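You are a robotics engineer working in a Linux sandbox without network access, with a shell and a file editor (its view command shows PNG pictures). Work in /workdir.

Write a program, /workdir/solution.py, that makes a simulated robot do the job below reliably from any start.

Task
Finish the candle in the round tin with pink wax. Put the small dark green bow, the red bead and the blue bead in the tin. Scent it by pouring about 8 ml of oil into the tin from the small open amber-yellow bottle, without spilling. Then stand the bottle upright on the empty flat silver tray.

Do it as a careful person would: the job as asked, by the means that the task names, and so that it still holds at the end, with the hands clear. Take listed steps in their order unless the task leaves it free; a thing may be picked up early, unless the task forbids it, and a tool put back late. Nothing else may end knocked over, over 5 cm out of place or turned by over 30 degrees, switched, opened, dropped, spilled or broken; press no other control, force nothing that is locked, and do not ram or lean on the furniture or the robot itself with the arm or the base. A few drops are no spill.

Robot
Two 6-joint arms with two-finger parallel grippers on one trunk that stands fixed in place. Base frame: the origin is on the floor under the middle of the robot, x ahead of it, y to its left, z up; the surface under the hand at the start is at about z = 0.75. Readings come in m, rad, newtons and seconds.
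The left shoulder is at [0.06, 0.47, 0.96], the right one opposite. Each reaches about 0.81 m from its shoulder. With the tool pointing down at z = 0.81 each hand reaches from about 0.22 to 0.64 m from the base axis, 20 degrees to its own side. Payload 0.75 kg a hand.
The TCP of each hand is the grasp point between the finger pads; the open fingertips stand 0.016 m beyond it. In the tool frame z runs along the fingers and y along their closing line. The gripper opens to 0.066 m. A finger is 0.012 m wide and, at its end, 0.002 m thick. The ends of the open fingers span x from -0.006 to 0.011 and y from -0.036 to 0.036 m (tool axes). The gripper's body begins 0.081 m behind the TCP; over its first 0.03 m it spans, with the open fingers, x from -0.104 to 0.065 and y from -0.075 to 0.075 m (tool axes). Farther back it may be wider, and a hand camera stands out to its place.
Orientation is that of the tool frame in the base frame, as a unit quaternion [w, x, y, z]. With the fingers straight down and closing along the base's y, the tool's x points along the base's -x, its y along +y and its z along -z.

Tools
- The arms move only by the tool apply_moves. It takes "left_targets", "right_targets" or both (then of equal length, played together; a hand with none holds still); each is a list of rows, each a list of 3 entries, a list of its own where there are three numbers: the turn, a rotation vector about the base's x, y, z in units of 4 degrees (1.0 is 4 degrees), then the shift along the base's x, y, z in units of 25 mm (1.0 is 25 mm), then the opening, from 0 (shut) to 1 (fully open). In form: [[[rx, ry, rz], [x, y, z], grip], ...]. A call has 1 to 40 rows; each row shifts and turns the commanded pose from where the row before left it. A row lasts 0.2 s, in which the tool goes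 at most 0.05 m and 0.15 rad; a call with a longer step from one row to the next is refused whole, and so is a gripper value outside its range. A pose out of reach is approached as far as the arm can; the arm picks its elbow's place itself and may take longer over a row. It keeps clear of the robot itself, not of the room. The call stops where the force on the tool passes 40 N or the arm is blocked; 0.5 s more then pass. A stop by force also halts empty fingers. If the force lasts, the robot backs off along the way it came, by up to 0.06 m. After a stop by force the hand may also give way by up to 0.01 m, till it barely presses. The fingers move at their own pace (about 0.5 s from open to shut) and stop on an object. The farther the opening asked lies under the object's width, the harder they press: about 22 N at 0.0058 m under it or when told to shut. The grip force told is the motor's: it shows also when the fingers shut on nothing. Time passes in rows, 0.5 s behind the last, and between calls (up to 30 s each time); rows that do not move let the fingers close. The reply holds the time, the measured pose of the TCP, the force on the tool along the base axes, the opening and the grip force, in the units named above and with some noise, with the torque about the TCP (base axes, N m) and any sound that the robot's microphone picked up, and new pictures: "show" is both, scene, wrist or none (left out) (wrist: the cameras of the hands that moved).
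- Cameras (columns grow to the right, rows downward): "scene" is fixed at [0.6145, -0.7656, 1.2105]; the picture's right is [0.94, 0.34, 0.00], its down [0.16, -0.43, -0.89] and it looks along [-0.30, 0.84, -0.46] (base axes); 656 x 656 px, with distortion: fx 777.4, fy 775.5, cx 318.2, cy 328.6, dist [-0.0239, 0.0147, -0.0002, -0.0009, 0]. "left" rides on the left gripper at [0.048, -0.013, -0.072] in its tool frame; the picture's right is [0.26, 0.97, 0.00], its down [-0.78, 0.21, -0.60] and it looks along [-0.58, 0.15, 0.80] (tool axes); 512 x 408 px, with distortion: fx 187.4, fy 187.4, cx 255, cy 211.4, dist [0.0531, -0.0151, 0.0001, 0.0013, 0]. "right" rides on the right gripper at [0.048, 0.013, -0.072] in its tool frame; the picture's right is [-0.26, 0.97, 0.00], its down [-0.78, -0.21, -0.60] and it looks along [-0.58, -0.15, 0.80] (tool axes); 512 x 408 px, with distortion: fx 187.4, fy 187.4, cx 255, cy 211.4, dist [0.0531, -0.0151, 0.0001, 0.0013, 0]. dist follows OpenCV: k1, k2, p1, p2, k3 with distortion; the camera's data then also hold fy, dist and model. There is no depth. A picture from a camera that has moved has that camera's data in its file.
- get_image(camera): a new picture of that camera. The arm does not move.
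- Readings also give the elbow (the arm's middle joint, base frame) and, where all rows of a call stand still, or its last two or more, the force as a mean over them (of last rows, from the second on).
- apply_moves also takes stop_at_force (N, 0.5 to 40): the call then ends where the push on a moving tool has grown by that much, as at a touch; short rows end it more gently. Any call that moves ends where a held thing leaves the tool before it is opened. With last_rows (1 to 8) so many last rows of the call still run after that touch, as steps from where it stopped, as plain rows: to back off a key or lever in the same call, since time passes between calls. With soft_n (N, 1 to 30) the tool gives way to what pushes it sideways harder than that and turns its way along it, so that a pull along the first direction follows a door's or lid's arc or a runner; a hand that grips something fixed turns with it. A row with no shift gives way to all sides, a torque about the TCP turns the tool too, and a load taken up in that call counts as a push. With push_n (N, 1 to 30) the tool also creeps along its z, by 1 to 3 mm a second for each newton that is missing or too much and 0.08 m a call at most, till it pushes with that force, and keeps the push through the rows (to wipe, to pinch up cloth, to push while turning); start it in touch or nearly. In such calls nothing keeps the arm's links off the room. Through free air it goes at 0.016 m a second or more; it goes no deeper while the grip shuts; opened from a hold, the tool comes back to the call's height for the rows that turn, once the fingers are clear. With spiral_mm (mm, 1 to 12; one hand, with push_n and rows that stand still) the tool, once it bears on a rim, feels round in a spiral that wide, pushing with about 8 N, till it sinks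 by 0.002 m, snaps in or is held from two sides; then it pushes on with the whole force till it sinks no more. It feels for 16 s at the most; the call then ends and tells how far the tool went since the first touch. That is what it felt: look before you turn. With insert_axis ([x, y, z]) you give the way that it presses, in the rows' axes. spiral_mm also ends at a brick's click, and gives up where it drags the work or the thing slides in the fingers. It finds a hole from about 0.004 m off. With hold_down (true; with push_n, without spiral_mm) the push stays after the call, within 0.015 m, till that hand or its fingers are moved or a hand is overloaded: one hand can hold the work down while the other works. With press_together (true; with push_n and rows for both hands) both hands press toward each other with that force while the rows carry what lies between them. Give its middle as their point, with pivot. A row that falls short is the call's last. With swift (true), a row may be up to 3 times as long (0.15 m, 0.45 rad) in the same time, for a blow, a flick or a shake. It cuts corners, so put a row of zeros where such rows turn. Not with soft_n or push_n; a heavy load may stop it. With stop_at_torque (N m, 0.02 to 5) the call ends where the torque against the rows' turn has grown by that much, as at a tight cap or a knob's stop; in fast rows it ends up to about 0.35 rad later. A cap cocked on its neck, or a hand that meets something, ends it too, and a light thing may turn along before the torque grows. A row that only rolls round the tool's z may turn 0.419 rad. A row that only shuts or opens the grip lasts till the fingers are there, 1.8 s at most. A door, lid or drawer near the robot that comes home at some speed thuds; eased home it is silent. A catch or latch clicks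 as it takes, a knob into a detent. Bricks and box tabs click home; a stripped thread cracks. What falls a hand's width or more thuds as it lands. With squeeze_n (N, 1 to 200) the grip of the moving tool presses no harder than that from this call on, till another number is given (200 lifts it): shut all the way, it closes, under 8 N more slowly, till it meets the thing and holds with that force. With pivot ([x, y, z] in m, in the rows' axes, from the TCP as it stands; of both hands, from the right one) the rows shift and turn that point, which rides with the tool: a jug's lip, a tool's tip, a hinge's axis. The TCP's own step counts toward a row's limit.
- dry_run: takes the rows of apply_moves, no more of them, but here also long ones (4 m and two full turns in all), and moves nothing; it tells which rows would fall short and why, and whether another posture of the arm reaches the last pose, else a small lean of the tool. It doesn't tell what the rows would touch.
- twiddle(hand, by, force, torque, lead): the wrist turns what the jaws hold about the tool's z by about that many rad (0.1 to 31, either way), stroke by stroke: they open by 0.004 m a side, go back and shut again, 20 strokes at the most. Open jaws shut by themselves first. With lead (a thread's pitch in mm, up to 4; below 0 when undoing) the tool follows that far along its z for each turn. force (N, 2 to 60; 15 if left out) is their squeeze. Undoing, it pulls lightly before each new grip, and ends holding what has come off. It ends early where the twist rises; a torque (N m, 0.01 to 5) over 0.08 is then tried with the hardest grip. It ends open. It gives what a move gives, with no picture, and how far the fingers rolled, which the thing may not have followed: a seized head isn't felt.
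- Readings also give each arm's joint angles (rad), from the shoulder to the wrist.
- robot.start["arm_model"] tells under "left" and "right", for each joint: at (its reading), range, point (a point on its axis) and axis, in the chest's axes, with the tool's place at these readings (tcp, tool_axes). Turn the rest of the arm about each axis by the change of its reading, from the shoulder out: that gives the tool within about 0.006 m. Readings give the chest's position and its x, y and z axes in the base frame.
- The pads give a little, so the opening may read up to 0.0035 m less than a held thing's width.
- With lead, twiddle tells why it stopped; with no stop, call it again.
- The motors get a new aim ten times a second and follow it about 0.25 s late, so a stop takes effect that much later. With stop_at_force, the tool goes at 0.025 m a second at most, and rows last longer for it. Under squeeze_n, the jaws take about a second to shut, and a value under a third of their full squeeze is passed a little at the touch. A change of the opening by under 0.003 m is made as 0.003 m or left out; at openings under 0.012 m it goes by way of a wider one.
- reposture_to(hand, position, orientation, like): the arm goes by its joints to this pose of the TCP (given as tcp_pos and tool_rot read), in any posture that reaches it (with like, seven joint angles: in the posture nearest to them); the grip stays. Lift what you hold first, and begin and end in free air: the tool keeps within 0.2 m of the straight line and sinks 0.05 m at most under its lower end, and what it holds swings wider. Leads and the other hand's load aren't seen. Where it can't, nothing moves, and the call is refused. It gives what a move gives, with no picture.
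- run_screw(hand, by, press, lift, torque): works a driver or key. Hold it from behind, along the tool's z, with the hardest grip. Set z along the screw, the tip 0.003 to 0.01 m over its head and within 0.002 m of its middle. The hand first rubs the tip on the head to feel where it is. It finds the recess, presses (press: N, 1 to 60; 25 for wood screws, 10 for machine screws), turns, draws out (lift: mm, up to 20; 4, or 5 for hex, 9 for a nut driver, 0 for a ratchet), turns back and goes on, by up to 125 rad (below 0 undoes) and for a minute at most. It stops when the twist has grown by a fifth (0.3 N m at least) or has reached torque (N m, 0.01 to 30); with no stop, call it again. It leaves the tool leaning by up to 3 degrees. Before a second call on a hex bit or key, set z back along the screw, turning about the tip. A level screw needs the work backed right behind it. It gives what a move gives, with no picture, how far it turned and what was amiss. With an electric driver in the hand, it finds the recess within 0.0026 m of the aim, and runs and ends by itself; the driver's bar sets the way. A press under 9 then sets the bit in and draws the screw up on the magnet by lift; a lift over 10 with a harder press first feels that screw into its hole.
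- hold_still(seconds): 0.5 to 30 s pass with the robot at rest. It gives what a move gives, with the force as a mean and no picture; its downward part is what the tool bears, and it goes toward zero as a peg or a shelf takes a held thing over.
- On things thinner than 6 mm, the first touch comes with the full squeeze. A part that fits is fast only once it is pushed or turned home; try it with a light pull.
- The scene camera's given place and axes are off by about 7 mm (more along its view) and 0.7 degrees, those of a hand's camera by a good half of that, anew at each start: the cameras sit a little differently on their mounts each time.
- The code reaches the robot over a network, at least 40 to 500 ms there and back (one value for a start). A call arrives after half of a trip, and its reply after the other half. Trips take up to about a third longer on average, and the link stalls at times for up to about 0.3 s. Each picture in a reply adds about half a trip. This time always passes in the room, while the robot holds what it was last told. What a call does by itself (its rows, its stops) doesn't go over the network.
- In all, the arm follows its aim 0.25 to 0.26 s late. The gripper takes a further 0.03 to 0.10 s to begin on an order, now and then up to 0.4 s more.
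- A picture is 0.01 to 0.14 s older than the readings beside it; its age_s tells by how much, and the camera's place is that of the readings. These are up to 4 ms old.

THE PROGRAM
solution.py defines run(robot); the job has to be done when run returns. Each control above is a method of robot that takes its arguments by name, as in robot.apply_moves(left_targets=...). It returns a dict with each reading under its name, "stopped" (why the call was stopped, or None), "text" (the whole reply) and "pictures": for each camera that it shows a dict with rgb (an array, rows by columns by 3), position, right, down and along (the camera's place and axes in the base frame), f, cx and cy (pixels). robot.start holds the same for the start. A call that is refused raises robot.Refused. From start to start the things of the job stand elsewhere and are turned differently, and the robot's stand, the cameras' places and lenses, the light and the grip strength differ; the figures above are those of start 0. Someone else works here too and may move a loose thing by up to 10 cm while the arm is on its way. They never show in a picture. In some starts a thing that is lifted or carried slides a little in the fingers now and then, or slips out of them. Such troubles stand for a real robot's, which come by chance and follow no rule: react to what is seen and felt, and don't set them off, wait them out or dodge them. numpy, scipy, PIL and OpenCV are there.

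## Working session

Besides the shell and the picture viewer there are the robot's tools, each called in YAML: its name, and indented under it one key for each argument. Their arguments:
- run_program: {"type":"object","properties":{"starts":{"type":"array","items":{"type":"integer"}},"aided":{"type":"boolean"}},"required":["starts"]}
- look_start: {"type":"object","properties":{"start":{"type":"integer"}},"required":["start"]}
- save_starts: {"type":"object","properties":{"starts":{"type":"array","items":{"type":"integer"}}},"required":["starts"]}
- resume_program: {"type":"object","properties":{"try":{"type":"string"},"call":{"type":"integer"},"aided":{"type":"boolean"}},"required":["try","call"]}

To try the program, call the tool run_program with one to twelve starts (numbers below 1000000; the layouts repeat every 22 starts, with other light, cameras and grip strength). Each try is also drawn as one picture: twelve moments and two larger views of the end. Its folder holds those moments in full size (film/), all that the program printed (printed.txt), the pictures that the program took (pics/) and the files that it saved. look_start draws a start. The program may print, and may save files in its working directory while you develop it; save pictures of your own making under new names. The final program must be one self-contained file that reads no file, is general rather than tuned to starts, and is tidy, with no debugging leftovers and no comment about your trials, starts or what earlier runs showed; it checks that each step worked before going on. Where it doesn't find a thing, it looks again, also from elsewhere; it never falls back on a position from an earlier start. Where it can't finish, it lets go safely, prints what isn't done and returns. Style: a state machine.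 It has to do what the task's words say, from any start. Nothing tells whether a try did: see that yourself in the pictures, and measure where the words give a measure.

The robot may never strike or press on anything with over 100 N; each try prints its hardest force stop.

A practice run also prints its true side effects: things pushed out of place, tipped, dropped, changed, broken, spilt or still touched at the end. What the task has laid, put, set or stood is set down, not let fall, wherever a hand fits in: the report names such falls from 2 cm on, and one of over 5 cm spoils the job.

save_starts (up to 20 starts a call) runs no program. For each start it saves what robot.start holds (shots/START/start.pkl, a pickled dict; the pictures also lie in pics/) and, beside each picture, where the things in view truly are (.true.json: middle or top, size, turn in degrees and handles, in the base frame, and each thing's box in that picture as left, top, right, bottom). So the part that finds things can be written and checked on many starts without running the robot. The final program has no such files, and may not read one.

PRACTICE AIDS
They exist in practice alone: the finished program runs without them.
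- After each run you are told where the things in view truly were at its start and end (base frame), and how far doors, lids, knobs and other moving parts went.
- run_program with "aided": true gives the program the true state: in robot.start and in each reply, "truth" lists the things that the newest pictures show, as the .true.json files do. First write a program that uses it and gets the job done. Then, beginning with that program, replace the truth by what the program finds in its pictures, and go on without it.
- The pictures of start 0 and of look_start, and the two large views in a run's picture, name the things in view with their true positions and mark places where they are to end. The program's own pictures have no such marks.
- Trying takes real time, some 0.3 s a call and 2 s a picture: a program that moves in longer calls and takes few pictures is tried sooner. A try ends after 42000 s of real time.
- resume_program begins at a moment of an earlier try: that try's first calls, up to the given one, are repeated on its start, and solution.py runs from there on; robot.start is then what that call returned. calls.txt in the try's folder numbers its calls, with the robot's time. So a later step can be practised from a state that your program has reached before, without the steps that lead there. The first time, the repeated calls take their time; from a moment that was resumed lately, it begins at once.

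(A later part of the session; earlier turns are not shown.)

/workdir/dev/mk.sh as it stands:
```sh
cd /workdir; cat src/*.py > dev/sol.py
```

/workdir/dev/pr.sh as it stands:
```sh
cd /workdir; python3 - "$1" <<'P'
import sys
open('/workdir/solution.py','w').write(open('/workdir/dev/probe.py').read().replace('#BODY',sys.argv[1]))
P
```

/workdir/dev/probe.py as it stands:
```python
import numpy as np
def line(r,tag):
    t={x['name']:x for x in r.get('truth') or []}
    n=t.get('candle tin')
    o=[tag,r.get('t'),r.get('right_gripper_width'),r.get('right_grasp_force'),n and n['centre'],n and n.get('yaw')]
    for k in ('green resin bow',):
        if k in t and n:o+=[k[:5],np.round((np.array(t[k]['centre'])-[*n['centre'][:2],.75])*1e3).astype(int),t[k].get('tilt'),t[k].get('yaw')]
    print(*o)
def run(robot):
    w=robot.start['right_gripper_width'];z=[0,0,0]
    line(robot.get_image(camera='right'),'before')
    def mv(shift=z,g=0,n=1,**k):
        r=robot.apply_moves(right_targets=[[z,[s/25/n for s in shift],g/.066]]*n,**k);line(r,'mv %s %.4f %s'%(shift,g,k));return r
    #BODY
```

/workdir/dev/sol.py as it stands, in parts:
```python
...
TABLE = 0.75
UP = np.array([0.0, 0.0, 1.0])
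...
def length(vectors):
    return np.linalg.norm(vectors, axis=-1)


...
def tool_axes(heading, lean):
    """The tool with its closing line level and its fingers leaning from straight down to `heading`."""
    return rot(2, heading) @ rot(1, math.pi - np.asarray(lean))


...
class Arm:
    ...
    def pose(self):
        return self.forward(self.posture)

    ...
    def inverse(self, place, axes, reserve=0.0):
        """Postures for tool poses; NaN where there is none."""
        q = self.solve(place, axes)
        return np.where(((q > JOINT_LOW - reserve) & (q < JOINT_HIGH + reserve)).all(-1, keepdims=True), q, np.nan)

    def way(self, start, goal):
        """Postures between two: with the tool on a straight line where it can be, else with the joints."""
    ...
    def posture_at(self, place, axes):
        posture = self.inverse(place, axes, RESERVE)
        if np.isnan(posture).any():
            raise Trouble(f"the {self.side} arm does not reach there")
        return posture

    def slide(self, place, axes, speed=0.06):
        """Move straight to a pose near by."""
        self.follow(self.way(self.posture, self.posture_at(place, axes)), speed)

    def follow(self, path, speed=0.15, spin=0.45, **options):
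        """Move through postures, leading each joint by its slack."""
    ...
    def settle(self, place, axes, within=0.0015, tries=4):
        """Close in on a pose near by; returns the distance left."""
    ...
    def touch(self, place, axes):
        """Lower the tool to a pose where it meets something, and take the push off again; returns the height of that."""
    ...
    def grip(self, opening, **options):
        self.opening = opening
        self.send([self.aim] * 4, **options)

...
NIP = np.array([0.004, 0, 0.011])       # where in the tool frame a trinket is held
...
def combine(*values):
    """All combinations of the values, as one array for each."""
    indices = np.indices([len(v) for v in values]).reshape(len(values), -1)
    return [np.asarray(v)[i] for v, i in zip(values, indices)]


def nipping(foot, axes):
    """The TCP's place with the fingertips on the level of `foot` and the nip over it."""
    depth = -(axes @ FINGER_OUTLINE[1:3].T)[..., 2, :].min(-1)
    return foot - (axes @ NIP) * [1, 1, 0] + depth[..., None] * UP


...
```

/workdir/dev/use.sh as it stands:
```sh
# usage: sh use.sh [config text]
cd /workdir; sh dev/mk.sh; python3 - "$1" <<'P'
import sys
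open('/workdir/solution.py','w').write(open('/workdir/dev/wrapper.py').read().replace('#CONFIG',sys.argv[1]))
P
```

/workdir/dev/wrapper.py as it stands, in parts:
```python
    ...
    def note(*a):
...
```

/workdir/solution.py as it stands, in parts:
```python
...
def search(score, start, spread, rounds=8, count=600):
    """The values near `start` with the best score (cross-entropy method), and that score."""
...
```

resume_program:
  try: "054_start141"
  call: 64
  aided: true

```text
start 141: the program ran to its end; ended at 123 s after 1 calls; force stops 0; side effects: none; picture: runs/058_start141/film.png
truly, at the start (base frame, m): green resin bow middle [0.346, -0.145, 0.752], turned -133.0 degrees; candle tin middle [0.435, -0.156, 0.763], turned 81.0 degrees; red glass bead middle [0.417, -0.263, 0.757], turned -67.0 degrees; blue glass bead middle [0.543, -0.155, 0.757], turned 23.0 degrees; yellow fragrance oil bottle middle [0.416, -0.076, 0.783], turned 57.0 degrees; cooling tray middle [0.468, 0.117, 0.756], turned 152.0 degrees; yellow fragrance oil bottle cap middle [0.36, -0.09, 0.757], turned -90.0 degrees; hot plate dial middle [0.625, -0.021, 0.778], turned to 0.0 degrees (shut 0.0, open 243.0); steel stirring spoon middle [0.678, 0.011, 0.858], turned 28.0 degrees; white glass bead middle [0.48, -0.31, 0.757], turned -90.0 degrees; steel melting pot middle [0.669, 0.029, 0.85], turned -97.0 degrees; hot plate middle [0.71, 0.016, 0.785], turned -91.0 degrees; blue socket button middle [0.676, 0.242, 0.781], slid to -0.0 (shut 0.0, open 0.003)
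truly, at the end (base frame, m): green resin bow middle [0.294, -0.229, 0.752], turned -91.0 degrees; candle tin middle [0.435, -0.156, 0.763], turned 81.0 degrees; red glass bead middle [0.417, -0.263, 0.757], turned -67.0 degrees; blue glass bead middle [0.543, -0.155, 0.757], turned 23.0 degrees; yellow fragrance oil bottle middle [0.416, -0.076, 0.783], turned 57.0 degrees; cooling tray middle [0.468, 0.117, 0.756], turned 152.0 degrees; yellow fragrance oil bottle cap middle [0.36, -0.09, 0.757], turned -90.0 degrees; hot plate middle [0.71, 0.016, 0.785], turned -91.0 degrees; steel melting pot middle [0.669, 0.029, 0.85], turned -97.0 degrees; silicone heart mould middle [0.806, -0.204, 0.766], turned -86.0 degrees; glue gun plug middle [0.613, 0.482, 0.757], turned -70.0 degrees; kitchen scale tare button middle [0.539, 0.725, 0.769], slid to -0.0 (shut 0.0, open 0.002)
truly, parts that move: hot plate dial turns from 0 (shut) to 243 (open) degrees: 0 at the start, 0 to 0 on the way, 0 at the end; blue socket button slides from 0 (shut) to 3 (open) mm: -0 at the start, -0 to -0 on the way, -0 at the end; kitchen scale tare button slides from 0 (shut) to 2 (open) mm: -0 at the start, -0 to -0 on the way, -0 at the end
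before None None None [0.435, -0.156, 0.763] 81.0 green [-141  -73    2] 0 -91.0
start 122.1 0.0177 0.1 [0.435, -0.156, 0.763] 81.0 green [-141  -73    2] 0 -91.0
[0.4278, -0.1506, 0.7917] [1.4, 2.5, -7.5] None
```

resume_program:
  try: "054_start144"
  call: 65
  aided: true

```text
start 144: the program ran to its end; ended at 141 s after 1 calls; force stops 0; side effects: bow is still touched; bow does not stay where it was left; picture: runs/059_start144/film.png
truly, at the start (base frame, m): green resin bow middle [0.509, -0.351, 0.752], turned 69.0 degrees; candle tin middle [0.574, -0.16, 0.763], turned -108.0 degrees; red glass bead middle [0.272, -0.158, 0.757], turned -11.0 degrees; blue glass bead middle [0.409, -0.151, 0.757], turned 113.0 degrees; yellow fragrance oil bottle middle [0.564, -0.011, 0.783], turned -120.0 degrees; cooling tray middle [0.476, 0.197, 0.756], turned 98.0 degrees; yellow fragrance oil bottle cap middle [0.36, -0.09, 0.757], turned -90.0 degrees; white glass bead middle [0.48, -0.31, 0.757], turned -90.0 degrees; hot plate dial middle [0.625, -0.021, 0.778], turned to 0.0 degrees (shut 0.0, open 243.0); steel stirring spoon middle [0.678, 0.011, 0.858], turned 28.0 degrees; steel melting pot middle [0.669, 0.029, 0.85], turned -97.0 degrees; hot plate middle [0.71, 0.016, 0.785], turned -91.0 degrees
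truly, at the end (base frame, m): green resin bow middle [0.567, -0.152, 0.772], turned 60.0 degrees; candle tin middle [0.574, -0.16, 0.763], turned -108.0 degrees; red glass bead middle [0.272, -0.158, 0.757], turned -11.0 degrees; blue glass bead middle [0.409, -0.151, 0.757], turned 113.0 degrees; yellow fragrance oil bottle middle [0.564, -0.011, 0.783], turned -120.0 degrees; cooling tray middle [0.476, 0.197, 0.756], turned 98.0 degrees; hot plate dial middle [0.625, -0.021, 0.778], turned to 0.0 degrees (shut 0.0, open 243.0); white glass bead middle [0.48, -0.31, 0.757], turned -90.0 degrees; yellow fragrance oil bottle cap middle [0.36, -0.09, 0.757], turned -90.0 degrees; steel stirring spoon middle [0.678, 0.011, 0.858], turned 28.0 degrees; hot plate middle [0.71, 0.016, 0.785], turned -91.0 degrees; steel melting pot middle [0.669, 0.029, 0.85], turned -97.0 degrees; silicone heart mould middle [0.806, -0.204, 0.766], turned -86.0 degrees; bag of wax granules middle [0.938, -0.131, 0.786]; tissue roll middle [0.933, -0.255, 0.797], turned -90.0 degrees; brush mug middle [0.928, 0.0, 0.8], turned -90.0 degrees
truly, parts that move: hot plate dial turns from 0 (shut) to 243 (open) degrees: 0 at the start, 0 to 0 on the way, 0 at the end
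before None None None [0.574, -0.16, 0.763] -108.0 green [-7  8 22] 10 60.0
start 139.7 0.0122 3.0 [0.574, -0.16, 0.763] -108.0 green [-7  8 23] 10 60.0
[0.5652, -0.1578, 0.7847] [-3.0, -1.2, 3.5] None
```

resume_program:
  try: "054_start144"
  call: 66
  aided: true

```text
start 144: the program ran to its end; ended at 143 s after 1 calls; force stops 0; side effects: tin is still touched; picture: runs/060_start144/film.png
truly, at the start (base frame, m): green resin bow middle [0.509, -0.351, 0.752], turned 69.0 degrees; candle tin middle [0.574, -0.16, 0.763], turned -108.0 degrees; red glass bead middle [0.272, -0.158, 0.757], turned -11.0 degrees; blue glass bead middle [0.409, -0.151, 0.757], turned 113.0 degrees; yellow fragrance oil bottle middle [0.564, -0.011, 0.783], turned -120.0 degrees; cooling tray middle [0.476, 0.197, 0.756], turned 98.0 degrees; yellow fragrance oil bottle cap middle [0.36, -0.09, 0.757], turned -90.0 degrees; white glass bead middle [0.48, -0.31, 0.757], turned -90.0 degrees; hot plate dial middle [0.625, -0.021, 0.778], turned to 0.0 degrees (shut 0.0, open 243.0); steel stirring spoon middle [0.678, 0.011, 0.858], turned 28.0 degrees; steel melting pot middle [0.669, 0.029, 0.85], turned -97.0 degrees; hot plate middle [0.71, 0.016, 0.785], turned -91.0 degrees
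truly, at the end (base frame, m): green resin bow middle [0.529, -0.13, 0.752], turned 140.0 degrees; candle tin middle [0.574, -0.16, 0.763], turned -108.0 degrees; red glass bead middle [0.272, -0.158, 0.757], turned -11.0 degrees; blue glass bead middle [0.409, -0.151, 0.757], turned 113.0 degrees; yellow fragrance oil bottle middle [0.564, -0.011, 0.783], turned -120.0 degrees; cooling tray middle [0.476, 0.197, 0.756], turned 98.0 degrees; hot plate dial middle [0.625, -0.021, 0.778], turned to 0.0 degrees (shut 0.0, open 243.0); white glass bead middle [0.48, -0.31, 0.757], turned -90.0 degrees; yellow fragrance oil bottle cap middle [0.36, -0.09, 0.757], turned -90.0 degrees; steel stirring spoon middle [0.678, 0.011, 0.858], turned 28.0 degrees; hot plate middle [0.71, 0.016, 0.785], turned -91.0 degrees; steel melting pot middle [0.669, 0.029, 0.85], turned -97.0 degrees; silicone heart mould middle [0.806, -0.204, 0.766], turned -86.0 degrees; orange paintbrush middle [0.886, 0.009, 0.848], turned -99.0 degrees; bag of wax granules middle [0.938, -0.131, 0.786]; tissue roll middle [0.933, -0.255, 0.797], turned -90.0 degrees
truly, parts that move: hot plate dial turns from 0 (shut) to 243 (open) degrees: 0 at the start, 0 to 0 on the way, 0 at the end
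before None None None [0.574, -0.161, 0.763] -108.0 green [-45  31   2] 0 140.0
start 141.6 0.0174 0.0 [0.574, -0.161, 0.763] -108.0 green [-45  31   2] 0 140.0
[0.5647, -0.1581, 0.7839] [-6.6, -3.1, 2.7] None
```

```bash
cd /workdir; cp dev/cand_054.py solution.py
```

```text
(no output)
```

```bash
cd /workdir; sh dev/pr.sh "line(robot.start,'start');mv(n=4,squeeze_n=2);mv(n=4,squeeze_n=1);mv(n=4,squeeze_n=5);mv(n=4,g=w-.004);mv(n=4,g=w-.001);mv(n=4,g=w+.002)"; cat dev/rec.py
```

```text
"""dev only: records calls and replies"""
import pickle,cv2,numpy as np,time
class Rec:
    def __init__(s,robot):
        s._r=robot;s.start=robot.start;s.Refused=robot.Refused;s.log=[];s._f=open('log.pkl','wb');s._add('start',{},robot.start);s.tag='';s.last=robot.start
    def _add(s,name,kw,r):
        d=dict(r);d['pictures']={k:{**p,'rgb':cv2.imencode('.png',p['rgb'],[cv2.IMWRITE_PNG_COMPRESSION,1])[1]} for k,p in r.get('pictures',{}).items()}
        pickle.dump(dict(name=name,kw=kw,r=d,tag=getattr(s,'tag','') if name!='start' else ''),s._f);s._f.flush();s.n=s.__dict__.get('n',-1)+1
    def __getattr__(s,name):
        f=getattr(s._r,name)
        def g(*a,**kw):
            r=f(*a,**kw);s._add(name,kw,r);s.last=r;return r
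        return g
def load(run):
    o=[];f=open(f'/workdir/runs/{run}/log.pkl','rb')
    while True:
        try:e=pickle.load(f)
        except Exception:break
        for p in e['r']['pictures'].values():p['rgb']=cv2.imdecode(p['rgb'],1)
        o.append(e)
    return o
```

resume_program:
  try: "054_start141"
  call: 63
  aided: true

```text
start 141: the program ran to its end; ended at 131 s after 7 calls; force stops 0; side effects: none; picture: runs/061_start141/film.png
truly, at the start (base frame, m): green resin bow middle [0.346, -0.145, 0.752], turned -133.0 degrees; candle tin middle [0.435, -0.156, 0.763], turned 81.0 degrees; red glass bead middle [0.417, -0.263, 0.757], turned -67.0 degrees; blue glass bead middle [0.543, -0.155, 0.757], turned 23.0 degrees; yellow fragrance oil bottle middle [0.416, -0.076, 0.783], turned 57.0 degrees; cooling tray middle [0.468, 0.117, 0.756], turned 152.0 degrees; yellow fragrance oil bottle cap middle [0.36, -0.09, 0.757], turned -90.0 degrees; hot plate dial middle [0.625, -0.021, 0.778], turned to 0.0 degrees (shut 0.0, open 243.0); steel stirring spoon middle [0.678, 0.011, 0.858], turned 28.0 degrees; white glass bead middle [0.48, -0.31, 0.757], turned -90.0 degrees; steel melting pot middle [0.669, 0.029, 0.85], turned -97.0 degrees; hot plate middle [0.71, 0.016, 0.785], turned -91.0 degrees; blue socket button middle [0.676, 0.242, 0.781], slid to -0.0 (shut 0.0, open 0.003)
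truly, at the end (base frame, m): green resin bow middle [0.425, -0.153, 0.757], turned -122.0 degrees; candle tin middle [0.435, -0.156, 0.763], turned 81.0 degrees; red glass bead middle [0.417, -0.263, 0.757], turned -67.0 degrees; blue glass bead middle [0.543, -0.155, 0.757], turned 23.0 degrees; yellow fragrance oil bottle middle [0.416, -0.076, 0.783], turned 57.0 degrees; cooling tray middle [0.468, 0.117, 0.756], turned 152.0 degrees; yellow fragrance oil bottle cap middle [0.36, -0.09, 0.757], turned -90.0 degrees; hot plate middle [0.71, 0.016, 0.785], turned -91.0 degrees; steel melting pot middle [0.669, 0.029, 0.85], turned -97.0 degrees; silicone heart mould middle [0.806, -0.204, 0.766], turned -86.0 degrees; glue gun plug middle [0.613, 0.482, 0.757], turned -70.0 degrees; kitchen scale tare button middle [0.539, 0.725, 0.769], slid to -0.0 (shut 0.0, open 0.002)
truly, parts that move: hot plate dial turns from 0 (shut) to 243 (open) degrees: 0 at the start, 0 to 0 on the way, 0 at the end; blue socket button slides from 0 (shut) to 3 (open) mm: -0 at the start, -0 to -0 on the way, -0 at the end; kitchen scale tare button slides from 0 (shut) to 2 (open) mm: -0 at the start, -0 to -0 on the way, -0 at the end
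before None None None [0.435, -0.156, 0.763] 81.0 green [-11   2  26] 10 -121.0
start 120.4 0.0119 12.5 [0.435, -0.156, 0.763] 81.0 green [-11   2  26] 10 -121.0
mv [0, 0, 0] 0.0000 {'squeeze_n': 2} 122.3 0.0119 13.1 [0.435, -0.156, 0.763] 81.0 green [-10   3  26] 10 -121.0
mv [0, 0, 0] 0.0000 {'squeeze_n': 1} 123.8 0.0119 12.5 [0.435, -0.156, 0.763] 81.0 green [-10   3  27] 10 -121.0
mv [0, 0, 0] 0.0000 {'squeeze_n': 5} 125.4 0.0119 12.9 [0.435, -0.156, 0.763] 81.0 green [-9  3 28] 10 -121.0
mv [0, 0, 0] 0.0079 {} 127.3 0.0119 12.9 [0.435, -0.156, 0.763] 81.0 green [-9  3 28] 10 -121.0
mv [0, 0, 0] 0.0109 {} 129.3 0.0119 13.0 [0.435, -0.156, 0.763] 81.0 green [-9  3 28] 10 -121.0
mv [0, 0, 0] 0.0139 {} 131.3 0.015 0.1 [0.435, -0.156, 0.763] 81.0 green [-10   3   7] 1 -122.0
```

```bash
cd /workdir; cp dev/cand_054.py solution.py
```

```text
(no output)
```

```bash
cd /workdir; cat > dev/kickloop.py <<'E'
"""dev only: let the bow go over the bare bench again and again, in several ways"""
import sol,math,numpy as np
from sol import *
WAYS={'A':(15,None,.006),'B':(19,1,.006),'C':(5,None,.006),'D':(19,1,.0032),'E':(15,None,.0032)}
def patch(job,N=70,ways=WAYS,name='green resin bow'):
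    rng=np.random.default_rng(int(abs(job.arms[0].reading.sum())*1e4))
    def tr():
        for cam in (None,job.arm.side,'scene'):
            if cam:job.robot.get_image(camera=cam)
            t={t['name']:t for t in job.robot.last.get('truth') or []}
            if name in t:return t[name]
    def poses(heads,leans,foot):
        arm=job.arm;h,l=combine(heads,leans);ax=tool_axes(h,l);pl=nipping(foot,ax)
        q=arm.inverse(pl,ax);q2=arm.inverse(pl+.05*UP,ax)
        cost=np.abs(q-arm.posture).max(-1)*.5+rng.uniform(0,.1,len(h))+0*q2.sum(-1)
        if np.isnan(cost).all():return None
        i=np.nanargmin(cost);return pl[i],ax[i]
    def loop():
        arm=job.arm;p,R=arm.pose;c=np.array(tr()['centre'])
        off=(p+R@NIP-c)*[1,1,0];home=np.r_[c[:2],TABLE]+off
        arm.slide(p-.027*UP,R);job.holding=False;arm.grip(.026,squeeze_n=15)
        keys=list(ways);n=miss=0
        while n<N and miss<8:
            try:
                key=keys[n%len(keys)];force,ease,extra=ways[key]
                b=tr()
                if not b:break
                foot=np.r_[b['centre'][:2],TABLE]+off+rng.normal(0,.001,3)*[1,1,0]
                yaw=math.radians(b['yaw'])+rng.normal(0,.1)
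                pa=poses([yaw,yaw+math.pi],np.radians([0,10,20,30]),foot)
                if pa is None or b['centre'][2]>.756:break
                pl,ax=pa;arm.opening=.03;far=length(foot-home)>.025
                if far:
                    arm.slide(arm.pose[0]*[1,1,0]+.83*UP,arm.pose[1],.1)
                    arm.follow(arm.way(arm.posture,arm.posture_at(pl+.06*UP,ax)),.15,.7)
                arm.follow(arm.way(arm.posture,arm.posture_at(pl+.012*UP,ax)),.1,.7)
                arm.settle(pl+.01*UP,ax,.002,2);arm.touch(pl,ax)
                arm.grip(0,squeeze_n=force);w0=arm.width
                arm.slide(pl+(.06 if far else .017)*UP,ax)
                if arm.width<.003 or tr()['centre'][2]<.757:
                    miss+=1;sol.note('MISS',key,w0,arm.width);arm.grip(.03,squeeze_n=15);continue
                miss=0
                if far:
                    y=ax[:,1];pa=poses([math.atan2(y[1],y[0])-math.pi/2],np.radians([0,10,20,30]),home)
                    if pa:
                        pl,ax=pa;arm.follow(arm.way(arm.posture,arm.posture_at(pl+.06*UP,ax)),.1);arm.slide(pl+.017*UP,ax)
                w=arm.width
                if ease:arm.grip(0,squeeze_n=ease)
                a=tr();f=job.robot.last.get(arm.side+'_grasp_force');w2=arm.width
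                arm.grip((w2 if extra<.004 else w)+extra);b=tr();n+=1
                d=length((np.array(b['centre'])-a['centre'])[:2])*1e3 if b else 999
                sol.note('DROP',key,'%.1f'%d,'w0 %.1f w %.1f %.1f %.1f'%(w0*1e3,w*1e3,w2*1e3,arm.width*1e3),'f',f,'z %.0f %.0f'%(a['centre'][2]*1e3-750,b['centre'][2]*1e3-750 if b else 0),'tilt',a['tilt'],b and b['tilt'])
                if b and b['centre'][2]>.757:arm.grip(.03,squeeze_n=15)
            except Trouble as e:
                sol.note('TROUBLE',e);miss+=1
        return None
    job.deliver=loop
E
sh dev/use.sh "from kickloop import patch"
```

```text
(no output)
```

run_program:
  starts: [149,150,146,145,131,141,144,148]
  aided: true

```text
start 149: the program ran to its end; ended at 745 s after 568 calls; force stops 0; side effects: none; picture: runs/062_start149/film.png
truly, at the start (base frame, m): green resin bow middle [0.384, -0.289, 0.752], turned 176.0 degrees; candle tin middle [0.587, -0.189, 0.763], turned -11.0 degrees; red glass bead middle [0.317, -0.228, 0.757], turned -132.0 degrees; blue glass bead middle [0.574, -0.286, 0.757], turned -35.0 degrees; yellow fragrance oil bottle middle [0.568, -0.06, 0.783], turned 11.0 degrees; cooling tray middle [0.474, 0.094, 0.756], turned 88.0 degrees; yellow fragrance oil bottle cap middle [0.36, -0.09, 0.757], turned -90.0 degrees; white glass bead middle [0.48, -0.31, 0.757], turned -90.0 degrees; hot plate dial middle [0.625, -0.021, 0.778], turned to 0.0 degrees (shut 0.0, open 243.0); steel stirring spoon middle [0.678, 0.011, 0.858], turned 28.0 degrees; steel melting pot middle [0.669, 0.029, 0.85], turned -97.0 degrees; hot plate middle [0.71, 0.016, 0.785], turned -91.0 degrees; tweezers leaf middle [0.655, -0.4, 0.755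], turned to -0.0 degrees (shut 6.0, open 0.0); steel tweezers middle [0.668, -0.408, 0.754], turned 1.0 degrees; blue socket button middle [0.676, 0.242, 0.781], slid to -0.0 (shut 0.0, open 0.003); hot plate plug middle [0.712, 0.22, 0.791], turned -95.0 degrees
truly, at the end (base frame, m): green resin bow middle [0.378, -0.293, 0.752], turned -132.0 degrees; candle tin middle [0.587, -0.189, 0.763], turned -11.0 degrees; red glass bead middle [0.317, -0.228, 0.757], turned -132.0 degrees; blue glass bead middle [0.574, -0.286, 0.757], turned -35.0 degrees; yellow fragrance oil bottle middle [0.568, -0.06, 0.783], turned 11.0 degrees; cooling tray middle [0.474, 0.094, 0.756], turned 88.0 degrees; white glass bead middle [0.48, -0.31, 0.757], turned -90.0 degrees; yellow fragrance oil bottle cap middle [0.36, -0.09, 0.757], turned -90.0 degrees; tweezers leaf middle [0.655, -0.4, 0.755], turned to -0.0 degrees (shut 6.0, open 0.0); steel tweezers middle [0.668, -0.408, 0.754], turned 1.0 degrees; curled wax shaving middle [0.703, -0.433, 0.751], turned -67.0 degrees; curled wax shaving middle [0.724, -0.373, 0.751], turned 78.0 degrees; curled wax shaving middle [0.709, -0.424, 0.751], turned -42.0 degrees; curled wax shaving middle [0.728, -0.385, 0.751], turned 53.0 degrees; curled wax shaving middle [0.716, -0.433, 0.751], turned 55.0 degrees; hot plate dial middle [0.625, -0.021, 0.778], turned to 0.0 degrees (shut 0.0, open 243.0)
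truly, parts that move: hot plate dial turns from 0 (shut) to 243 (open) degrees: 0 at the start, 0 to 0 on the way, 0 at the end; tweezers leaf turns from 6 (shut) to 0 (open) degrees: -0 at the start, -0 to -0 on the way, -0 at the end; blue socket button slides from 0 (shut) to 3 (open) mm: -0 at the start, -0 to -0 on the way, -0 at the end; orange socket button slides from 0 (shut) to 3 (open) mm: -0 at the start, -0 to -0 on the way, -0 at the end; yellow socket button slides from 0 (shut) to 3 (open) mm: -0 at the start, -0 to -0 on the way, -0 at the end; green socket button slides from 0 (shut) to 3 (open) mm: -0 at the start, -0 to -0 on the way, -0 at the end; red socket button slides from 0 (shut) to 3 (open) mm: -0 at the start, -0 to -0 on the way, -0 at the end
not done: the green bow is not in the tin
not done: the red bead is not in the tin
not done: the blue bead is not in the tin
not done: 0.0 ml of 8 ml of oil are poured
not done: the bottle does not stand on the tray

start 150: the program ran to its end; ended at 798 s after 590 calls; force stops 0; side effects: none; picture: runs/062_start150/film.png
truly, at the start (base frame, m): green resin bow middle [0.376, -0.289, 0.752], turned 40.0 degrees; candle tin middle [0.542, -0.12, 0.763], turned -38.0 degrees; red glass bead middle [0.254, -0.19, 0.757], turned 42.0 degrees; blue glass bead middle [0.402, -0.149, 0.757], turned -180.0 degrees; yellow fragrance oil bottle middle [0.442, 0.042, 0.783], turned 41.0 degrees; cooling tray middle [0.457, 0.197, 0.756], turned 56.0 degrees; yellow fragrance oil bottle cap middle [0.36, -0.04, 0.757], turned -90.0 degrees; white glass bead middle [0.48, -0.26, 0.757], turned -90.0 degrees; hot plate dial middle [0.625, 0.029, 0.778], turned to 0.0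 degrees (shut 0.0, open 243.0); steel stirring spoon middle [0.678, 0.061, 0.858], turned 28.0 degrees; steel melting pot middle [0.669, 0.079, 0.85], turned -97.0 degrees; tweezers leaf middle [0.655, -0.35, 0.755], turned to -0.0 degrees (shut 6.0, open 0.0); steel tweezers middle [0.668, -0.358, 0.754], turned 1.0 degrees; hot plate middle [0.71, 0.066, 0.785], turned -91.0 degrees; blue socket button middle [0.676, 0.292, 0.781], slid to -0.0 (shut 0.0, open 0.003); hot plate plug middle [0.712, 0.27, 0.791], turned -95.0 degrees
truly, at the end (base frame, m): green resin bow middle [0.383, -0.278, 0.752], turned 70.0 degrees; candle tin middle [0.542, -0.12, 0.763], turned -38.0 degrees; red glass bead middle [0.254, -0.19, 0.757], turned 42.0 degrees; blue glass bead middle [0.402, -0.149, 0.757], turned -180.0 degrees; yellow fragrance oil bottle middle [0.442, 0.042, 0.783], turned 41.0 degrees; cooling tray middle [0.457, 0.197, 0.756], turned 56.0 degrees; white glass bead middle [0.48, -0.26, 0.757], turned -90.0 degrees; yellow fragrance oil bottle cap middle [0.36, -0.04, 0.757], turned -90.0 degrees; tweezers leaf middle [0.655, -0.35, 0.755], turned to -0.0 degrees (shut 6.0, open 0.0); steel tweezers middle [0.668, -0.358, 0.754], turned 1.0 degrees; curled wax shaving middle [0.759, -0.339, 0.751], turned 33.0 degrees; hot plate dial middle [0.625, 0.029, 0.778], turned to 0.0 degrees (shut 0.0, open 243.0); pink glass bead middle [0.794, -0.383, 0.757], turned -50.0 degrees; silicone heart mould middle [0.806, -0.154, 0.766], turned -86.0 degrees
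truly, parts that move: hot plate dial turns from 0 (shut) to 243 (open) degrees: 0 at the start, 0 to 0 on the way, 0 at the end; tweezers leaf turns from 6 (shut) to 0 (open) degrees: -0 at the start, -0 to -0 on the way, -0 at the end; blue socket button slides from 0 (shut) to 3 (open) mm: -0 at the start, -0 to -0 on the way, -0 at the end; yellow socket button slides from 0 (shut) to 3 (open) mm: -0 at the start, -0 to -0 on the way, -0 at the end; green socket button slides from 0 (shut) to 3 (open) mm: -0 at the start, -0 to -0 on the way, -0 at the end
not done: the green bow is not in the tin
not done: the red bead is not in the tin
not done: the blue bead is not in the tin
not done: 0.0 ml of 8 ml of oil are poured
not done: the bottle does not stand on the tray

start 146: the program ran to its end; ended at 900 s after 620 calls; force stops 0; side effects: none; picture: runs/062_start146/film.png
truly, at the start (base frame, m): green resin bow middle [0.468, -0.261, 0.752], turned -14.0 degrees; candle tin middle [0.441, -0.149, 0.763], turned -92.0 degrees; red glass bead middle [0.281, -0.143, 0.757], turned 143.0 degrees; blue glass bead middle [0.567, -0.284, 0.757], turned 98.0 degrees; yellow fragrance oil bottle middle [0.33, -0.015, 0.783], turned -35.0 degrees; cooling tray middle [0.463, 0.155, 0.756], turned 92.0 degrees; yellow fragrance oil bottle cap middle [0.36, -0.09, 0.757], turned -90.0 degrees; white glass bead middle [0.48, -0.31, 0.757], turned -90.0 degrees; hot plate dial middle [0.625, -0.021, 0.778], turned to 0.0 degrees (shut 0.0, open 243.0); steel stirring spoon middle [0.678, 0.011, 0.858], turned 28.0 degrees; steel melting pot middle [0.669, 0.029, 0.85], turned -97.0 degrees; hot plate middle [0.71, 0.016, 0.785], turned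 -91.0 degrees; blue socket button middle [0.676, 0.242, 0.781], slid to -0.0 (shut 0.0, open 0.003); tweezers leaf middle [0.655, -0.399, 0.755], turned to -0.0 degrees (shut 6.0, open 0.0)
truly, at the end (base frame, m): green resin bow middle [0.473, -0.259, 0.752], turned -37.0 degrees; candle tin middle [0.441, -0.149, 0.763], turned -92.0 degrees; red glass bead middle [0.281, -0.143, 0.757], turned 143.0 degrees; blue glass bead middle [0.567, -0.284, 0.757], turned 98.0 degrees; yellow fragrance oil bottle middle [0.33, -0.015, 0.783], turned -35.0 degrees; cooling tray middle [0.463, 0.155, 0.756], turned 92.0 degrees; white glass bead middle [0.48, -0.31, 0.757], turned -90.0 degrees; yellow fragrance oil bottle cap middle [0.36, -0.09, 0.757], turned -90.0 degrees; tweezers leaf middle [0.655, -0.399, 0.755], turned to -0.0 degrees (shut 6.0, open 0.0); steel tweezers middle [0.668, -0.408, 0.754], turned 1.0 degrees; hot plate dial middle [0.625, -0.021, 0.778], turned to 0.0 degrees (shut 0.0, open 243.0); silicone heart mould middle [0.806, -0.204, 0.766], turned -86.0 degrees; steel stirring spoon middle [0.678, 0.011, 0.858], turned 28.0 degrees; hot plate middle [0.71, 0.016, 0.785], turned -91.0 degrees; pink glass bead middle [0.794, -0.433, 0.757], turned -50.0 degrees; steel melting pot middle [0.669, 0.029, 0.85], turned -97.0 degrees
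truly, parts that move: hot plate dial turns from 0 (shut) to 243 (open) degrees: 0 at the start, 0 to 0 on the way, 0 at the end; blue socket button slides from 0 (shut) to 3 (open) mm: -0 at the start, -0 to -0 on the way, -0 at the end; tweezers leaf turns from 6 (shut) to 0 (open) degrees: -0 at the start, -0 to -0 on the way, -0 at the end; yellow socket button slides from 0 (shut) to 3 (open) mm: -0 at the start, -0 to -0 on the way, -0 at the end; green socket button slides from 0 (shut) to 3 (open) mm: -0 at the start, -0 to -0 on the way, -0 at the end; red socket button slides from 0 (shut) to 3 (open) mm: -0 at the start, -0 to -0 on the way, -0 at the end
not done: the green bow is not in the tin
not done: the red bead is not in the tin
not done: the blue bead is not in the tin
not done: 0.0 ml of 8 ml of oil are poured
not done: the bottle does not stand on the tray

start 145: the program ran to its end; ended at 836 s after 601 calls; force stops 0; side effects: none; picture: runs/062_start145/film.png
truly, at the start (base frame, m): green resin bow middle [0.467, -0.367, 0.752], turned 7.0 degrees; candle tin middle [0.494, -0.128, 0.763], turned 163.0 degrees; red glass bead middle [0.488, -0.235, 0.757], turned 54.0 degrees; blue glass bead middle [0.446, -0.243, 0.757], turned 137.0 degrees; yellow fragrance oil bottle middle [0.557, 0.005, 0.783], turned -161.0 degrees; cooling tray middle [0.339, 0.263, 0.756], turned -165.0 degrees; yellow fragrance oil bottle cap middle [0.36, -0.09, 0.757], turned -90.0 degrees; white glass bead middle [0.48, -0.31, 0.757], turned -90.0 degrees; steel stirring spoon middle [0.678, 0.011, 0.858], turned 28.0 degrees; hot plate dial middle [0.625, -0.021, 0.778], turned to 0.0 degrees (shut 0.0, open 243.0);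 steel melting pot middle [0.669, 0.029, 0.85], turned -97.0 degrees; hot plate middle [0.71, 0.016, 0.785], turned -91.0 degrees; blue socket button middle [0.676, 0.242, 0.781], slid to -0.0 (shut 0.0, open 0.003)
truly, at the end (base frame, m): green resin bow middle [0.452, -0.366, 0.752], turned 109.0 degrees; candle tin middle [0.494, -0.128, 0.763], turned 163.0 degrees; red glass bead middle [0.488, -0.235, 0.757], turned 54.0 degrees; blue glass bead middle [0.446, -0.243, 0.757], turned 137.0 degrees; yellow fragrance oil bottle middle [0.557, 0.005, 0.783], turned -161.0 degrees; cooling tray middle [0.339, 0.263, 0.756], turned -165.0 degrees; white glass bead middle [0.48, -0.31, 0.757], turned -90.0 degrees; yellow fragrance oil bottle cap middle [0.36, -0.09, 0.757], turned -90.0 degrees; hot plate dial middle [0.625, -0.021, 0.778], turned to 0.0 degrees (shut 0.0, open 243.0); silicone heart mould middle [0.806, -0.204, 0.766], turned -86.0 degrees; pink table drawer middle [0.777, -0.613, 0.675], slid to 0.0 (shut 0.0, open 0.21)
truly, parts that move: hot plate dial turns from 0 (shut) to 243 (open) degrees: 0 at the start, 0 to 0 on the way, 0 at the end; blue socket button slides from 0 (shut) to 3 (open) mm: -0 at the start, -0 to -0 on the way, -0 at the end; tweezers leaf turns from 6 (shut) to 0 (open) degrees: -0 at the start, -0 to -0 on the way, -0 at the end; green socket button slides from 0 (shut) to 3 (open) mm: -0 at the start, -0 to -0 on the way, -0 at the end; yellow socket button slides from 0 (shut) to 3 (open) mm: -0 at the start, -0 to -0 on the way, -0 at the end; red socket button slides from 0 (shut) to 3 (open) mm: -0 at the start, -0 to -0 on the way, -0 at the end; orange socket button slides from 0 (shut) to 3 (open) mm: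 -0 at the start, -0 to -0 on the way, -0 at the end; kitchen scale tare button slides from 0 (shut) to 2 (open) mm: -0 at the start, -0 to -0 on the way, -0 at the end
not done: the green bow is not in the tin
not done: the red bead is not in the tin
not done: the blue bead is not in the tin
not done: 0.0 ml of 8 ml of oil are poured
not done: the bottle does not stand on the tray

start 131: the program ran to its end; ended at 807 s after 597 calls; force stops 0; side effects: none; picture: runs/062_start131/film.png
truly, at the start (base frame, m): green resin bow middle [0.34, -0.2, 0.752], turned 115.0 degrees; candle tin middle [0.496, -0.1, 0.763], turned -43.0 degrees; red glass bead middle [0.419, -0.003, 0.757], turned 165.0 degrees; blue glass bead middle [0.571, -0.247, 0.757], turned -138.0 degrees; yellow fragrance oil bottle middle [0.552, -0.021, 0.783], turned 36.0 degrees; cooling tray middle [0.327, 0.209, 0.756], turned 15.0 degrees; yellow fragrance oil bottle cap middle [0.36, -0.04, 0.757], turned -90.0 degrees; white glass bead middle [0.48, -0.26, 0.757], turned -90.0 degrees; hot plate dial middle [0.625, 0.029, 0.778], turned to 0.0 degrees (shut 0.0, open 243.0); steel stirring spoon middle [0.678, 0.061, 0.858], turned 28.0 degrees; steel melting pot middle [0.669, 0.079, 0.85], turned -97.0 degrees; tweezers leaf middle [0.655, -0.35, 0.755], turned to -0.0 degrees (shut 6.0, open 0.0); steel tweezers middle [0.668, -0.358, 0.754], turned 1.0 degrees; hot plate middle [0.71, 0.066, 0.785], turned -91.0 degrees; blue socket button middle [0.676, 0.292, 0.781], slid to -0.0 (shut 0.0, open 0.003); hot plate plug middle [0.712, 0.27, 0.791], turned -95.0 degrees
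truly, at the end (base frame, m): green resin bow middle [0.338, -0.215, 0.752], turned 31.0 degrees; candle tin middle [0.496, -0.1, 0.763], turned -43.0 degrees; red glass bead middle [0.419, -0.003, 0.757], turned 165.0 degrees; blue glass bead middle [0.571, -0.247, 0.757], turned -138.0 degrees; yellow fragrance oil bottle middle [0.552, -0.021, 0.783], turned 36.0 degrees; cooling tray middle [0.327, 0.209, 0.756], turned 15.0 degrees; white glass bead middle [0.48, -0.26, 0.757], turned -90.0 degrees; yellow fragrance oil bottle cap middle [0.36, -0.04, 0.757], turned -90.0 degrees; hot plate dial middle [0.625, 0.029, 0.778], turned to 0.0 degrees (shut 0.0, open 243.0); glue gun plug middle [0.613, 0.532, 0.757], turned -70.0 degrees
truly, parts that move: hot plate dial turns from 0 (shut) to 243 (open) degrees: 0 at the start, 0 to 0 on the way, 0 at the end; tweezers leaf turns from 6 (shut) to 0 (open) degrees: -0 at the start, -0 to -0 on the way, -0 at the end; blue socket button slides from 0 (shut) to 3 (open) mm: -0 at the start, -0 to -0 on the way, -0 at the end; yellow socket button slides from 0 (shut) to 3 (open) mm: -0 at the start, -0 to -0 on the way, -0 at the end; green socket button slides from 0 (shut) to 3 (open) mm: -0 at the start, -0 to -0 on the way, -0 at the end
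not done: the green bow is not in the tin
not done: the red bead is not in the tin
not done: the blue bead is not in the tin
not done: 0.0 ml of 8 ml of oil are poured
not done: the bottle does not stand on the tray

start 141: the program ran to its end; ended at 693 s after 446 calls; force stops 0; side effects: none; picture: runs/062_start141/film.png
truly, at the start (base frame, m): green resin bow middle [0.346, -0.145, 0.752], turned -133.0 degrees; candle tin middle [0.435, -0.156, 0.763], turned 81.0 degrees; red glass bead middle [0.417, -0.263, 0.757], turned -67.0 degrees; blue glass bead middle [0.543, -0.155, 0.757], turned 23.0 degrees; yellow fragrance oil bottle middle [0.416, -0.076, 0.783], turned 57.0 degrees; cooling tray middle [0.468, 0.117, 0.756], turned 152.0 degrees; yellow fragrance oil bottle cap middle [0.36, -0.09, 0.757], turned -90.0 degrees; hot plate dial middle [0.625, -0.021, 0.778], turned to 0.0 degrees (shut 0.0, open 243.0); steel stirring spoon middle [0.678, 0.011, 0.858], turned 28.0 degrees; white glass bead middle [0.48, -0.31, 0.757], turned -90.0 degrees; steel melting pot middle [0.669, 0.029, 0.85], turned -97.0 degrees; hot plate middle [0.71, 0.016, 0.785], turned -91.0 degrees; blue socket button middle [0.676, 0.242, 0.781], slid to -0.0 (shut 0.0, open 0.003)
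truly, at the end (base frame, m): green resin bow middle [0.361, -0.144, 0.758], turned -176.0 degrees; candle tin middle [0.435, -0.156, 0.763], turned 81.0 degrees; red glass bead middle [0.417, -0.263, 0.757], turned -67.0 degrees; blue glass bead middle [0.543, -0.155, 0.757], turned 23.0 degrees; yellow fragrance oil bottle middle [0.416, -0.076, 0.783], turned 57.0 degrees; cooling tray middle [0.468, 0.117, 0.756], turned 152.0 degrees; yellow fragrance oil bottle cap middle [0.36, -0.09, 0.757], turned -90.0 degrees; white glass bead middle [0.48, -0.31, 0.757], turned -90.0 degrees; hot plate dial middle [0.625, -0.021, 0.778], turned to 0.0 degrees (shut 0.0, open 243.0); hot plate middle [0.71, 0.016, 0.785], turned -91.0 degrees; tweezers leaf middle [0.655, -0.4, 0.755], turned to -0.0 degrees (shut 6.0, open 0.0); steel melting pot middle [0.669, 0.029, 0.85], turned -97.0 degrees; steel tweezers middle [0.668, -0.408, 0.754], turned 1.0 degrees; glue gun plug middle [0.613, 0.482, 0.757], turned -70.0 degrees; kitchen scale tare button middle [0.539, 0.725, 0.769], slid to -0.0 (shut 0.0, open 0.002); silicone heart mould middle [0.806, -0.204, 0.766], turned -86.0 degrees
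truly, parts that move: hot plate dial turns from 0 (shut) to 243 (open) degrees: 0 at the start, 0 to 0 on the way, 0 at the end; blue socket button slides from 0 (shut) to 3 (open) mm: -0 at the start, -0 to -0 on the way, -0 at the end; tweezers leaf turns from 6 (shut) to 0 (open) degrees: -0 at the start, -0 to -0 on the way, -0 at the end; yellow socket button slides from 0 (shut) to 3 (open) mm: -0 at the start, -0 to -0 on the way, -0 at the end; green socket button slides from 0 (shut) to 3 (open) mm: -0 at the start, -0 to -0 on the way, -0 at the end; red socket button slides from 0 (shut) to 3 (open) mm: -0 at the start, -0 to -0 on the way, -0 at the end; kitchen scale tare button slides from 0 (shut) to 2 (open) mm: -0 at the start, -0 to -0 on the way, -0 at the end
not done: the green bow is not in the tin
not done: the red bead is not in the tin
not done: the blue bead is not in the tin
not done: 0.0 ml of 8 ml of oil are poured
not done: the bottle does not stand on the tray

start 144: the program ran to its end; ended at 1106 s after 631 calls; force stops 0; side effects: none; picture: runs/062_start144/film.png
truly, at the start (base frame, m): green resin bow middle [0.509, -0.351, 0.752], turned 69.0 degrees; candle tin middle [0.574, -0.16, 0.763], turned -108.0 degrees; red glass bead middle [0.272, -0.158, 0.757], turned -11.0 degrees; blue glass bead middle [0.409, -0.151, 0.757], turned 113.0 degrees; yellow fragrance oil bottle middle [0.564, -0.011, 0.783], turned -120.0 degrees; cooling tray middle [0.476, 0.197, 0.756], turned 98.0 degrees; yellow fragrance oil bottle cap middle [0.36, -0.09, 0.757], turned -90.0 degrees; white glass bead middle [0.48, -0.31, 0.757], turned -90.0 degrees; hot plate dial middle [0.625, -0.021, 0.778],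 turned to 0.0 degrees (shut 0.0, open 243.0); steel stirring spoon middle [0.678, 0.011, 0.858], turned 28.0 degrees; steel melting pot middle [0.669, 0.029, 0.85], turned -97.0 degrees; hot plate middle [0.71, 0.016, 0.785], turned -91.0 degrees
truly, at the end (base frame, m): green resin bow middle [0.513, -0.345, 0.752], turned -33.0 degrees; candle tin middle [0.574, -0.16, 0.763], turned -108.0 degrees; red glass bead middle [0.272, -0.158, 0.757], turned -11.0 degrees; blue glass bead middle [0.409, -0.151, 0.757], turned 113.0 degrees; yellow fragrance oil bottle middle [0.564, -0.011, 0.783], turned -120.0 degrees; cooling tray middle [0.476, 0.197, 0.756], turned 98.0 degrees; white glass bead middle [0.48, -0.31, 0.757], turned -90.0 degrees; tweezers leaf middle [0.655, -0.4, 0.755], turned to -0.0 degrees (shut 6.0, open 0.0); steel tweezers middle [0.668, -0.408, 0.754], turned 1.0 degrees; pink glass bead middle [0.794, -0.433, 0.757], turned -50.0 degrees; yellow fragrance oil bottle cap middle [0.36, -0.09, 0.757], turned -90.0 degrees; green glass bead middle [0.813, -0.413, 0.756], turned -10.0 degrees; silicone heart mould middle [0.806, -0.204, 0.766], turned -86.0 degrees; small film bag middle [0.843, -0.494, 0.752]; hot plate dial middle [0.625, -0.021, 0.778], turned to 0.0 degrees (shut 0.0, open 243.0); pink table drawer middle [0.777, -0.613, 0.675], slid to 0.0 (shut 0.0, open 0.21)
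truly, parts that move: hot plate dial turns from 0 (shut) to 243 (open) degrees: 0 at the start, 0 to 0 on the way, 0 at the end; tweezers leaf turns from 6 (shut) to 0 (open) degrees: -0 at the start, -0 to -0 on the way, -0 at the end; blue socket button slides from 0 (shut) to 3 (open) mm: -0 at the start, -0 to -0 on the way, -0 at the end; orange socket button slides from 0 (shut) to 3 (open) mm: -0 at the start, -0 to -0 on the way, -0 at the end; yellow socket button slides from 0 (shut) to 3 (open) mm: -0 at the start, -0 to -0 on the way, -0 at the end; green socket button slides from 0 (shut) to 3 (open) mm: -0 at the start, -0 to -0 on the way, -0 at the end; red socket button slides from 0 (shut) to 3 (open) mm: -0 at the start, -0 to -0 on the way, -0 at the end; pink table drawer slides from 0 (shut) to 210 (open) mm: 0 at the start, 0 to 0 on the way, 0 at the end
not done: the green bow is not in the tin
not done: the red bead is not in the tin
not done: the blue bead is not in the tin
not done: 0.0 ml of 8 ml of oil are poured
not done: the bottle does not stand on the tray

start 148: the program ran to its end; ended at 1020 s after 584 calls; force stops 0; side effects: none; picture: runs/062_start148/film.png
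truly, at the start (base frame, m): green resin bow middle [0.366, -0.166, 0.752], turned -166.0 degrees; candle tin middle [0.422, -0.105, 0.763], turned 35.0 degrees; red glass bead middle [0.442, -0.215, 0.757], turned 138.0 degrees; blue glass bead middle [0.581, -0.082, 0.757], turned 137.0 degrees; yellow fragrance oil bottle middle [0.372, 0.0, 0.783], turned -4.0 degrees; cooling tray middle [0.415, 0.17, 0.756], turned -17.0 degrees; white glass bead middle [0.43, -0.26, 0.757], turned -90.0 degrees; yellow fragrance oil bottle cap middle [0.31, -0.04, 0.757], turned -90.0 degrees; tweezers leaf middle [0.605, -0.349, 0.755], turned to -0.0 degrees (shut 6.0, open 0.0); steel tweezers middle [0.618, -0.358, 0.754], turned 1.0 degrees; steel stirring spoon middle [0.628, 0.061, 0.858], turned 28.0 degrees; hot plate dial middle [0.575, 0.029, 0.778], turned to 0.0 degrees (shut 0.0, open 243.0); steel melting pot middle [0.619, 0.079, 0.85], turned -97.0 degrees
truly, at the end (base frame, m): green resin bow middle [0.368, -0.178, 0.752], turned 57.0 degrees; candle tin middle [0.422, -0.105, 0.763], turned 35.0 degrees; red glass bead middle [0.442, -0.215, 0.757], turned 138.0 degrees; blue glass bead middle [0.581, -0.082, 0.757], turned 137.0 degrees; yellow fragrance oil bottle middle [0.372, 0.0, 0.783], turned -4.0 degrees; cooling tray middle [0.415, 0.17, 0.756], turned -17.0 degrees; white glass bead middle [0.43, -0.26, 0.757], turned -90.0 degrees; yellow fragrance oil bottle cap middle [0.31, -0.04, 0.757], turned -90.0 degrees; hot plate dial middle [0.575, 0.029, 0.778], turned to 0.0 degrees (shut 0.0, open 243.0); tweezers leaf middle [0.605, -0.349, 0.755], turned to -0.0 degrees (shut 6.0, open 0.0); steel tweezers middle [0.618, -0.358, 0.754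], turned 1.0 degrees; steel stirring spoon middle [0.628, 0.061, 0.858], turned 28.0 degrees; hot plate middle [0.66, 0.066, 0.785], turned -91.0 degrees; curled wax shaving middle [0.71, -0.339, 0.751], turned 33.0 degrees; steel melting pot middle [0.619, 0.079, 0.85], turned -97.0 degrees; silicone heart mould middle [0.756, -0.154, 0.766], turned -86.0 degrees
truly, parts that move: tweezers leaf turns from 6 (shut) to 0 (open) degrees: -0 at the start, -0 to -0 on the way, -0 at the end; hot plate dial turns from 0 (shut) to 243 (open) degrees: 0 at the start, 0 to 0 on the way, 0 at the end; blue socket button slides from 0 (shut) to 3 (open) mm: -0 at the start, -0 to -0 on the way, -0 at the end; yellow socket button slides from 0 (shut) to 3 (open) mm: -0 at the start, -0 to -0 on the way, -0 at the end; green socket button slides from 0 (shut) to 3 (open) mm: -0 at the start, -0 to -0 on the way, -0 at the end
not done: the green bow is not in the tin
not done: the red bead is not in the tin
not done: the blue bead is not in the tin
not done: 0.0 ml of 8 ml of oil are poured
not done: the bottle does not stand on the tray
```

```bash
cd /workdir; cp dev/cand_054.py solution.py; cat > dev/kickstat.py <<'E'
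import glob,sys,collections,numpy as np
D=collections.defaultdict(list);M=collections.Counter()
for f in sorted(glob.glob(f'/workdir/runs/{sys.argv[1]}_*/out.txt')):
    n=0
    for l in open(f):
        p=l.split()
        if p[:1]==['DROP']:
            n+=1;D[p[1]].append((float(p[2]),float(p[10]) if p[10]!='None' else np.nan,float(p[13])))
            if float(p[2])>20:print('  ',f.split('/')[-2],l.strip())
        if p[:1]==['MISS']:M[p[1]]+=1
    print(f.split('/')[-2],n)
for k,v in sorted(D.items()):
    v=np.array(v);d=v[:,0];print(k,len(d),'median %.1f p90 %.1f'%(np.median(d),np.percentile(d,90)),'>8:',(d>8).sum(),'>20:',(d>20).sum(),'>50:',(d>50).sum(),'force',np.nanpercentile(v[:,1],[0,50,100]),'stuck',(v[:,2]>7).sum(),'miss',M[k])
E
python3 dev/kickstat.py 062
```

```text
062_start131 70
062_start141 53
   062_start144 DROP A 21.4 w0 11.9 w 11.9 11.9 17.7 f 11.6 z 19 2 tilt 0 180
062_start144 70
062_start145 70
062_start146 70
062_start148 70
062_start149 70
062_start150 70
A 109 median 1.4 p90 5.2 >8: 6 >20: 1 >50: 0 force [ 0.  13.2 18. ] stuck 0 miss 0
B 109 median 1.4 p90 5.0 >8: 6 >20: 0 >50: 0 force [2.1 3.3 4.1] stuck 0 miss 0
C 109 median 1.4 p90 4.6 >8: 3 >20: 0 >50: 0 force [ 2.5  6.3 11.5] stuck 1 miss 0
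D 108 median 1.4 p90 5.2 >8: 4 >20: 0 >50: 0 force [1.7 3.2 4.6] stuck 0 miss 1
E 108 median 1.0 p90 4.5 >8: 4 >20: 0 >50: 0 force [ 0.3 13.2 17.4] stuck 0 miss 0
```

```bash
cd /workdir; cmp solution.py dev/cand_054.py && echo same; python3 - <<'E'
import glob,re,numpy as np
R=[]
for f in sorted(glob.glob('runs/0[2-4]*/out.txt')):
    n=0
    for l in open(f):
        if l.startswith('DROP'):
            n+=1;m=re.search(r'\| r +([\d.]+) z +([\d.]+) tilt +(\d+) rad +(\d+) \|',l)
            if m:R.append([*map(float,m.groups()),'FLUNG' in l])
            if 'FLUNG' in l:print(f.split('/')[1],l.strip()[:190])
    if n:print(f.split('/')[1],n,'drops',[x.strip() for x in open(f.replace('out.txt','solution.py')) if 'droploop' in x or 'lambda rng' in x][:2])
R=np.array(R);print(len(R))
for lo,hi in((0,17),(17,20),(20,23),(23,26),(26,50)):
    s=(R[:,1]>=lo)&(R[:,1]<hi);print('z',lo,hi,s.sum(),R[s,4].sum())
for lo,hi in((0,6),(6,9),(9,12),(12,30)):
    s=(R[:,0]>=lo)&(R[:,0]<hi);print('r',lo,hi,s.sum(),R[s,4].sum())
E
```

```text
same
025_start82 23 drops ['import droploop,math', 'droploop.patch(job,70,lambda g:(g.uniform(.004,.012),g.choice([0,math.pi])+g.normal(0,.2),.008))']
025_start89 61 drops ['import droploop,math', 'droploop.patch(job,70,lambda g:(g.uniform(.004,.012),g.choice([0,math.pi])+g.normal(0,.2),.008))']
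84
z 0 17 0 0.0
z 17 20 2 0.0
z 20 23 10 0.0
z 23 26 26 0.0
z 26 50 46 0.0
r 0 6 32 0.0
r 6 9 19 0.0
r 9 12 18 0.0
r 12 30 15 0.0
```

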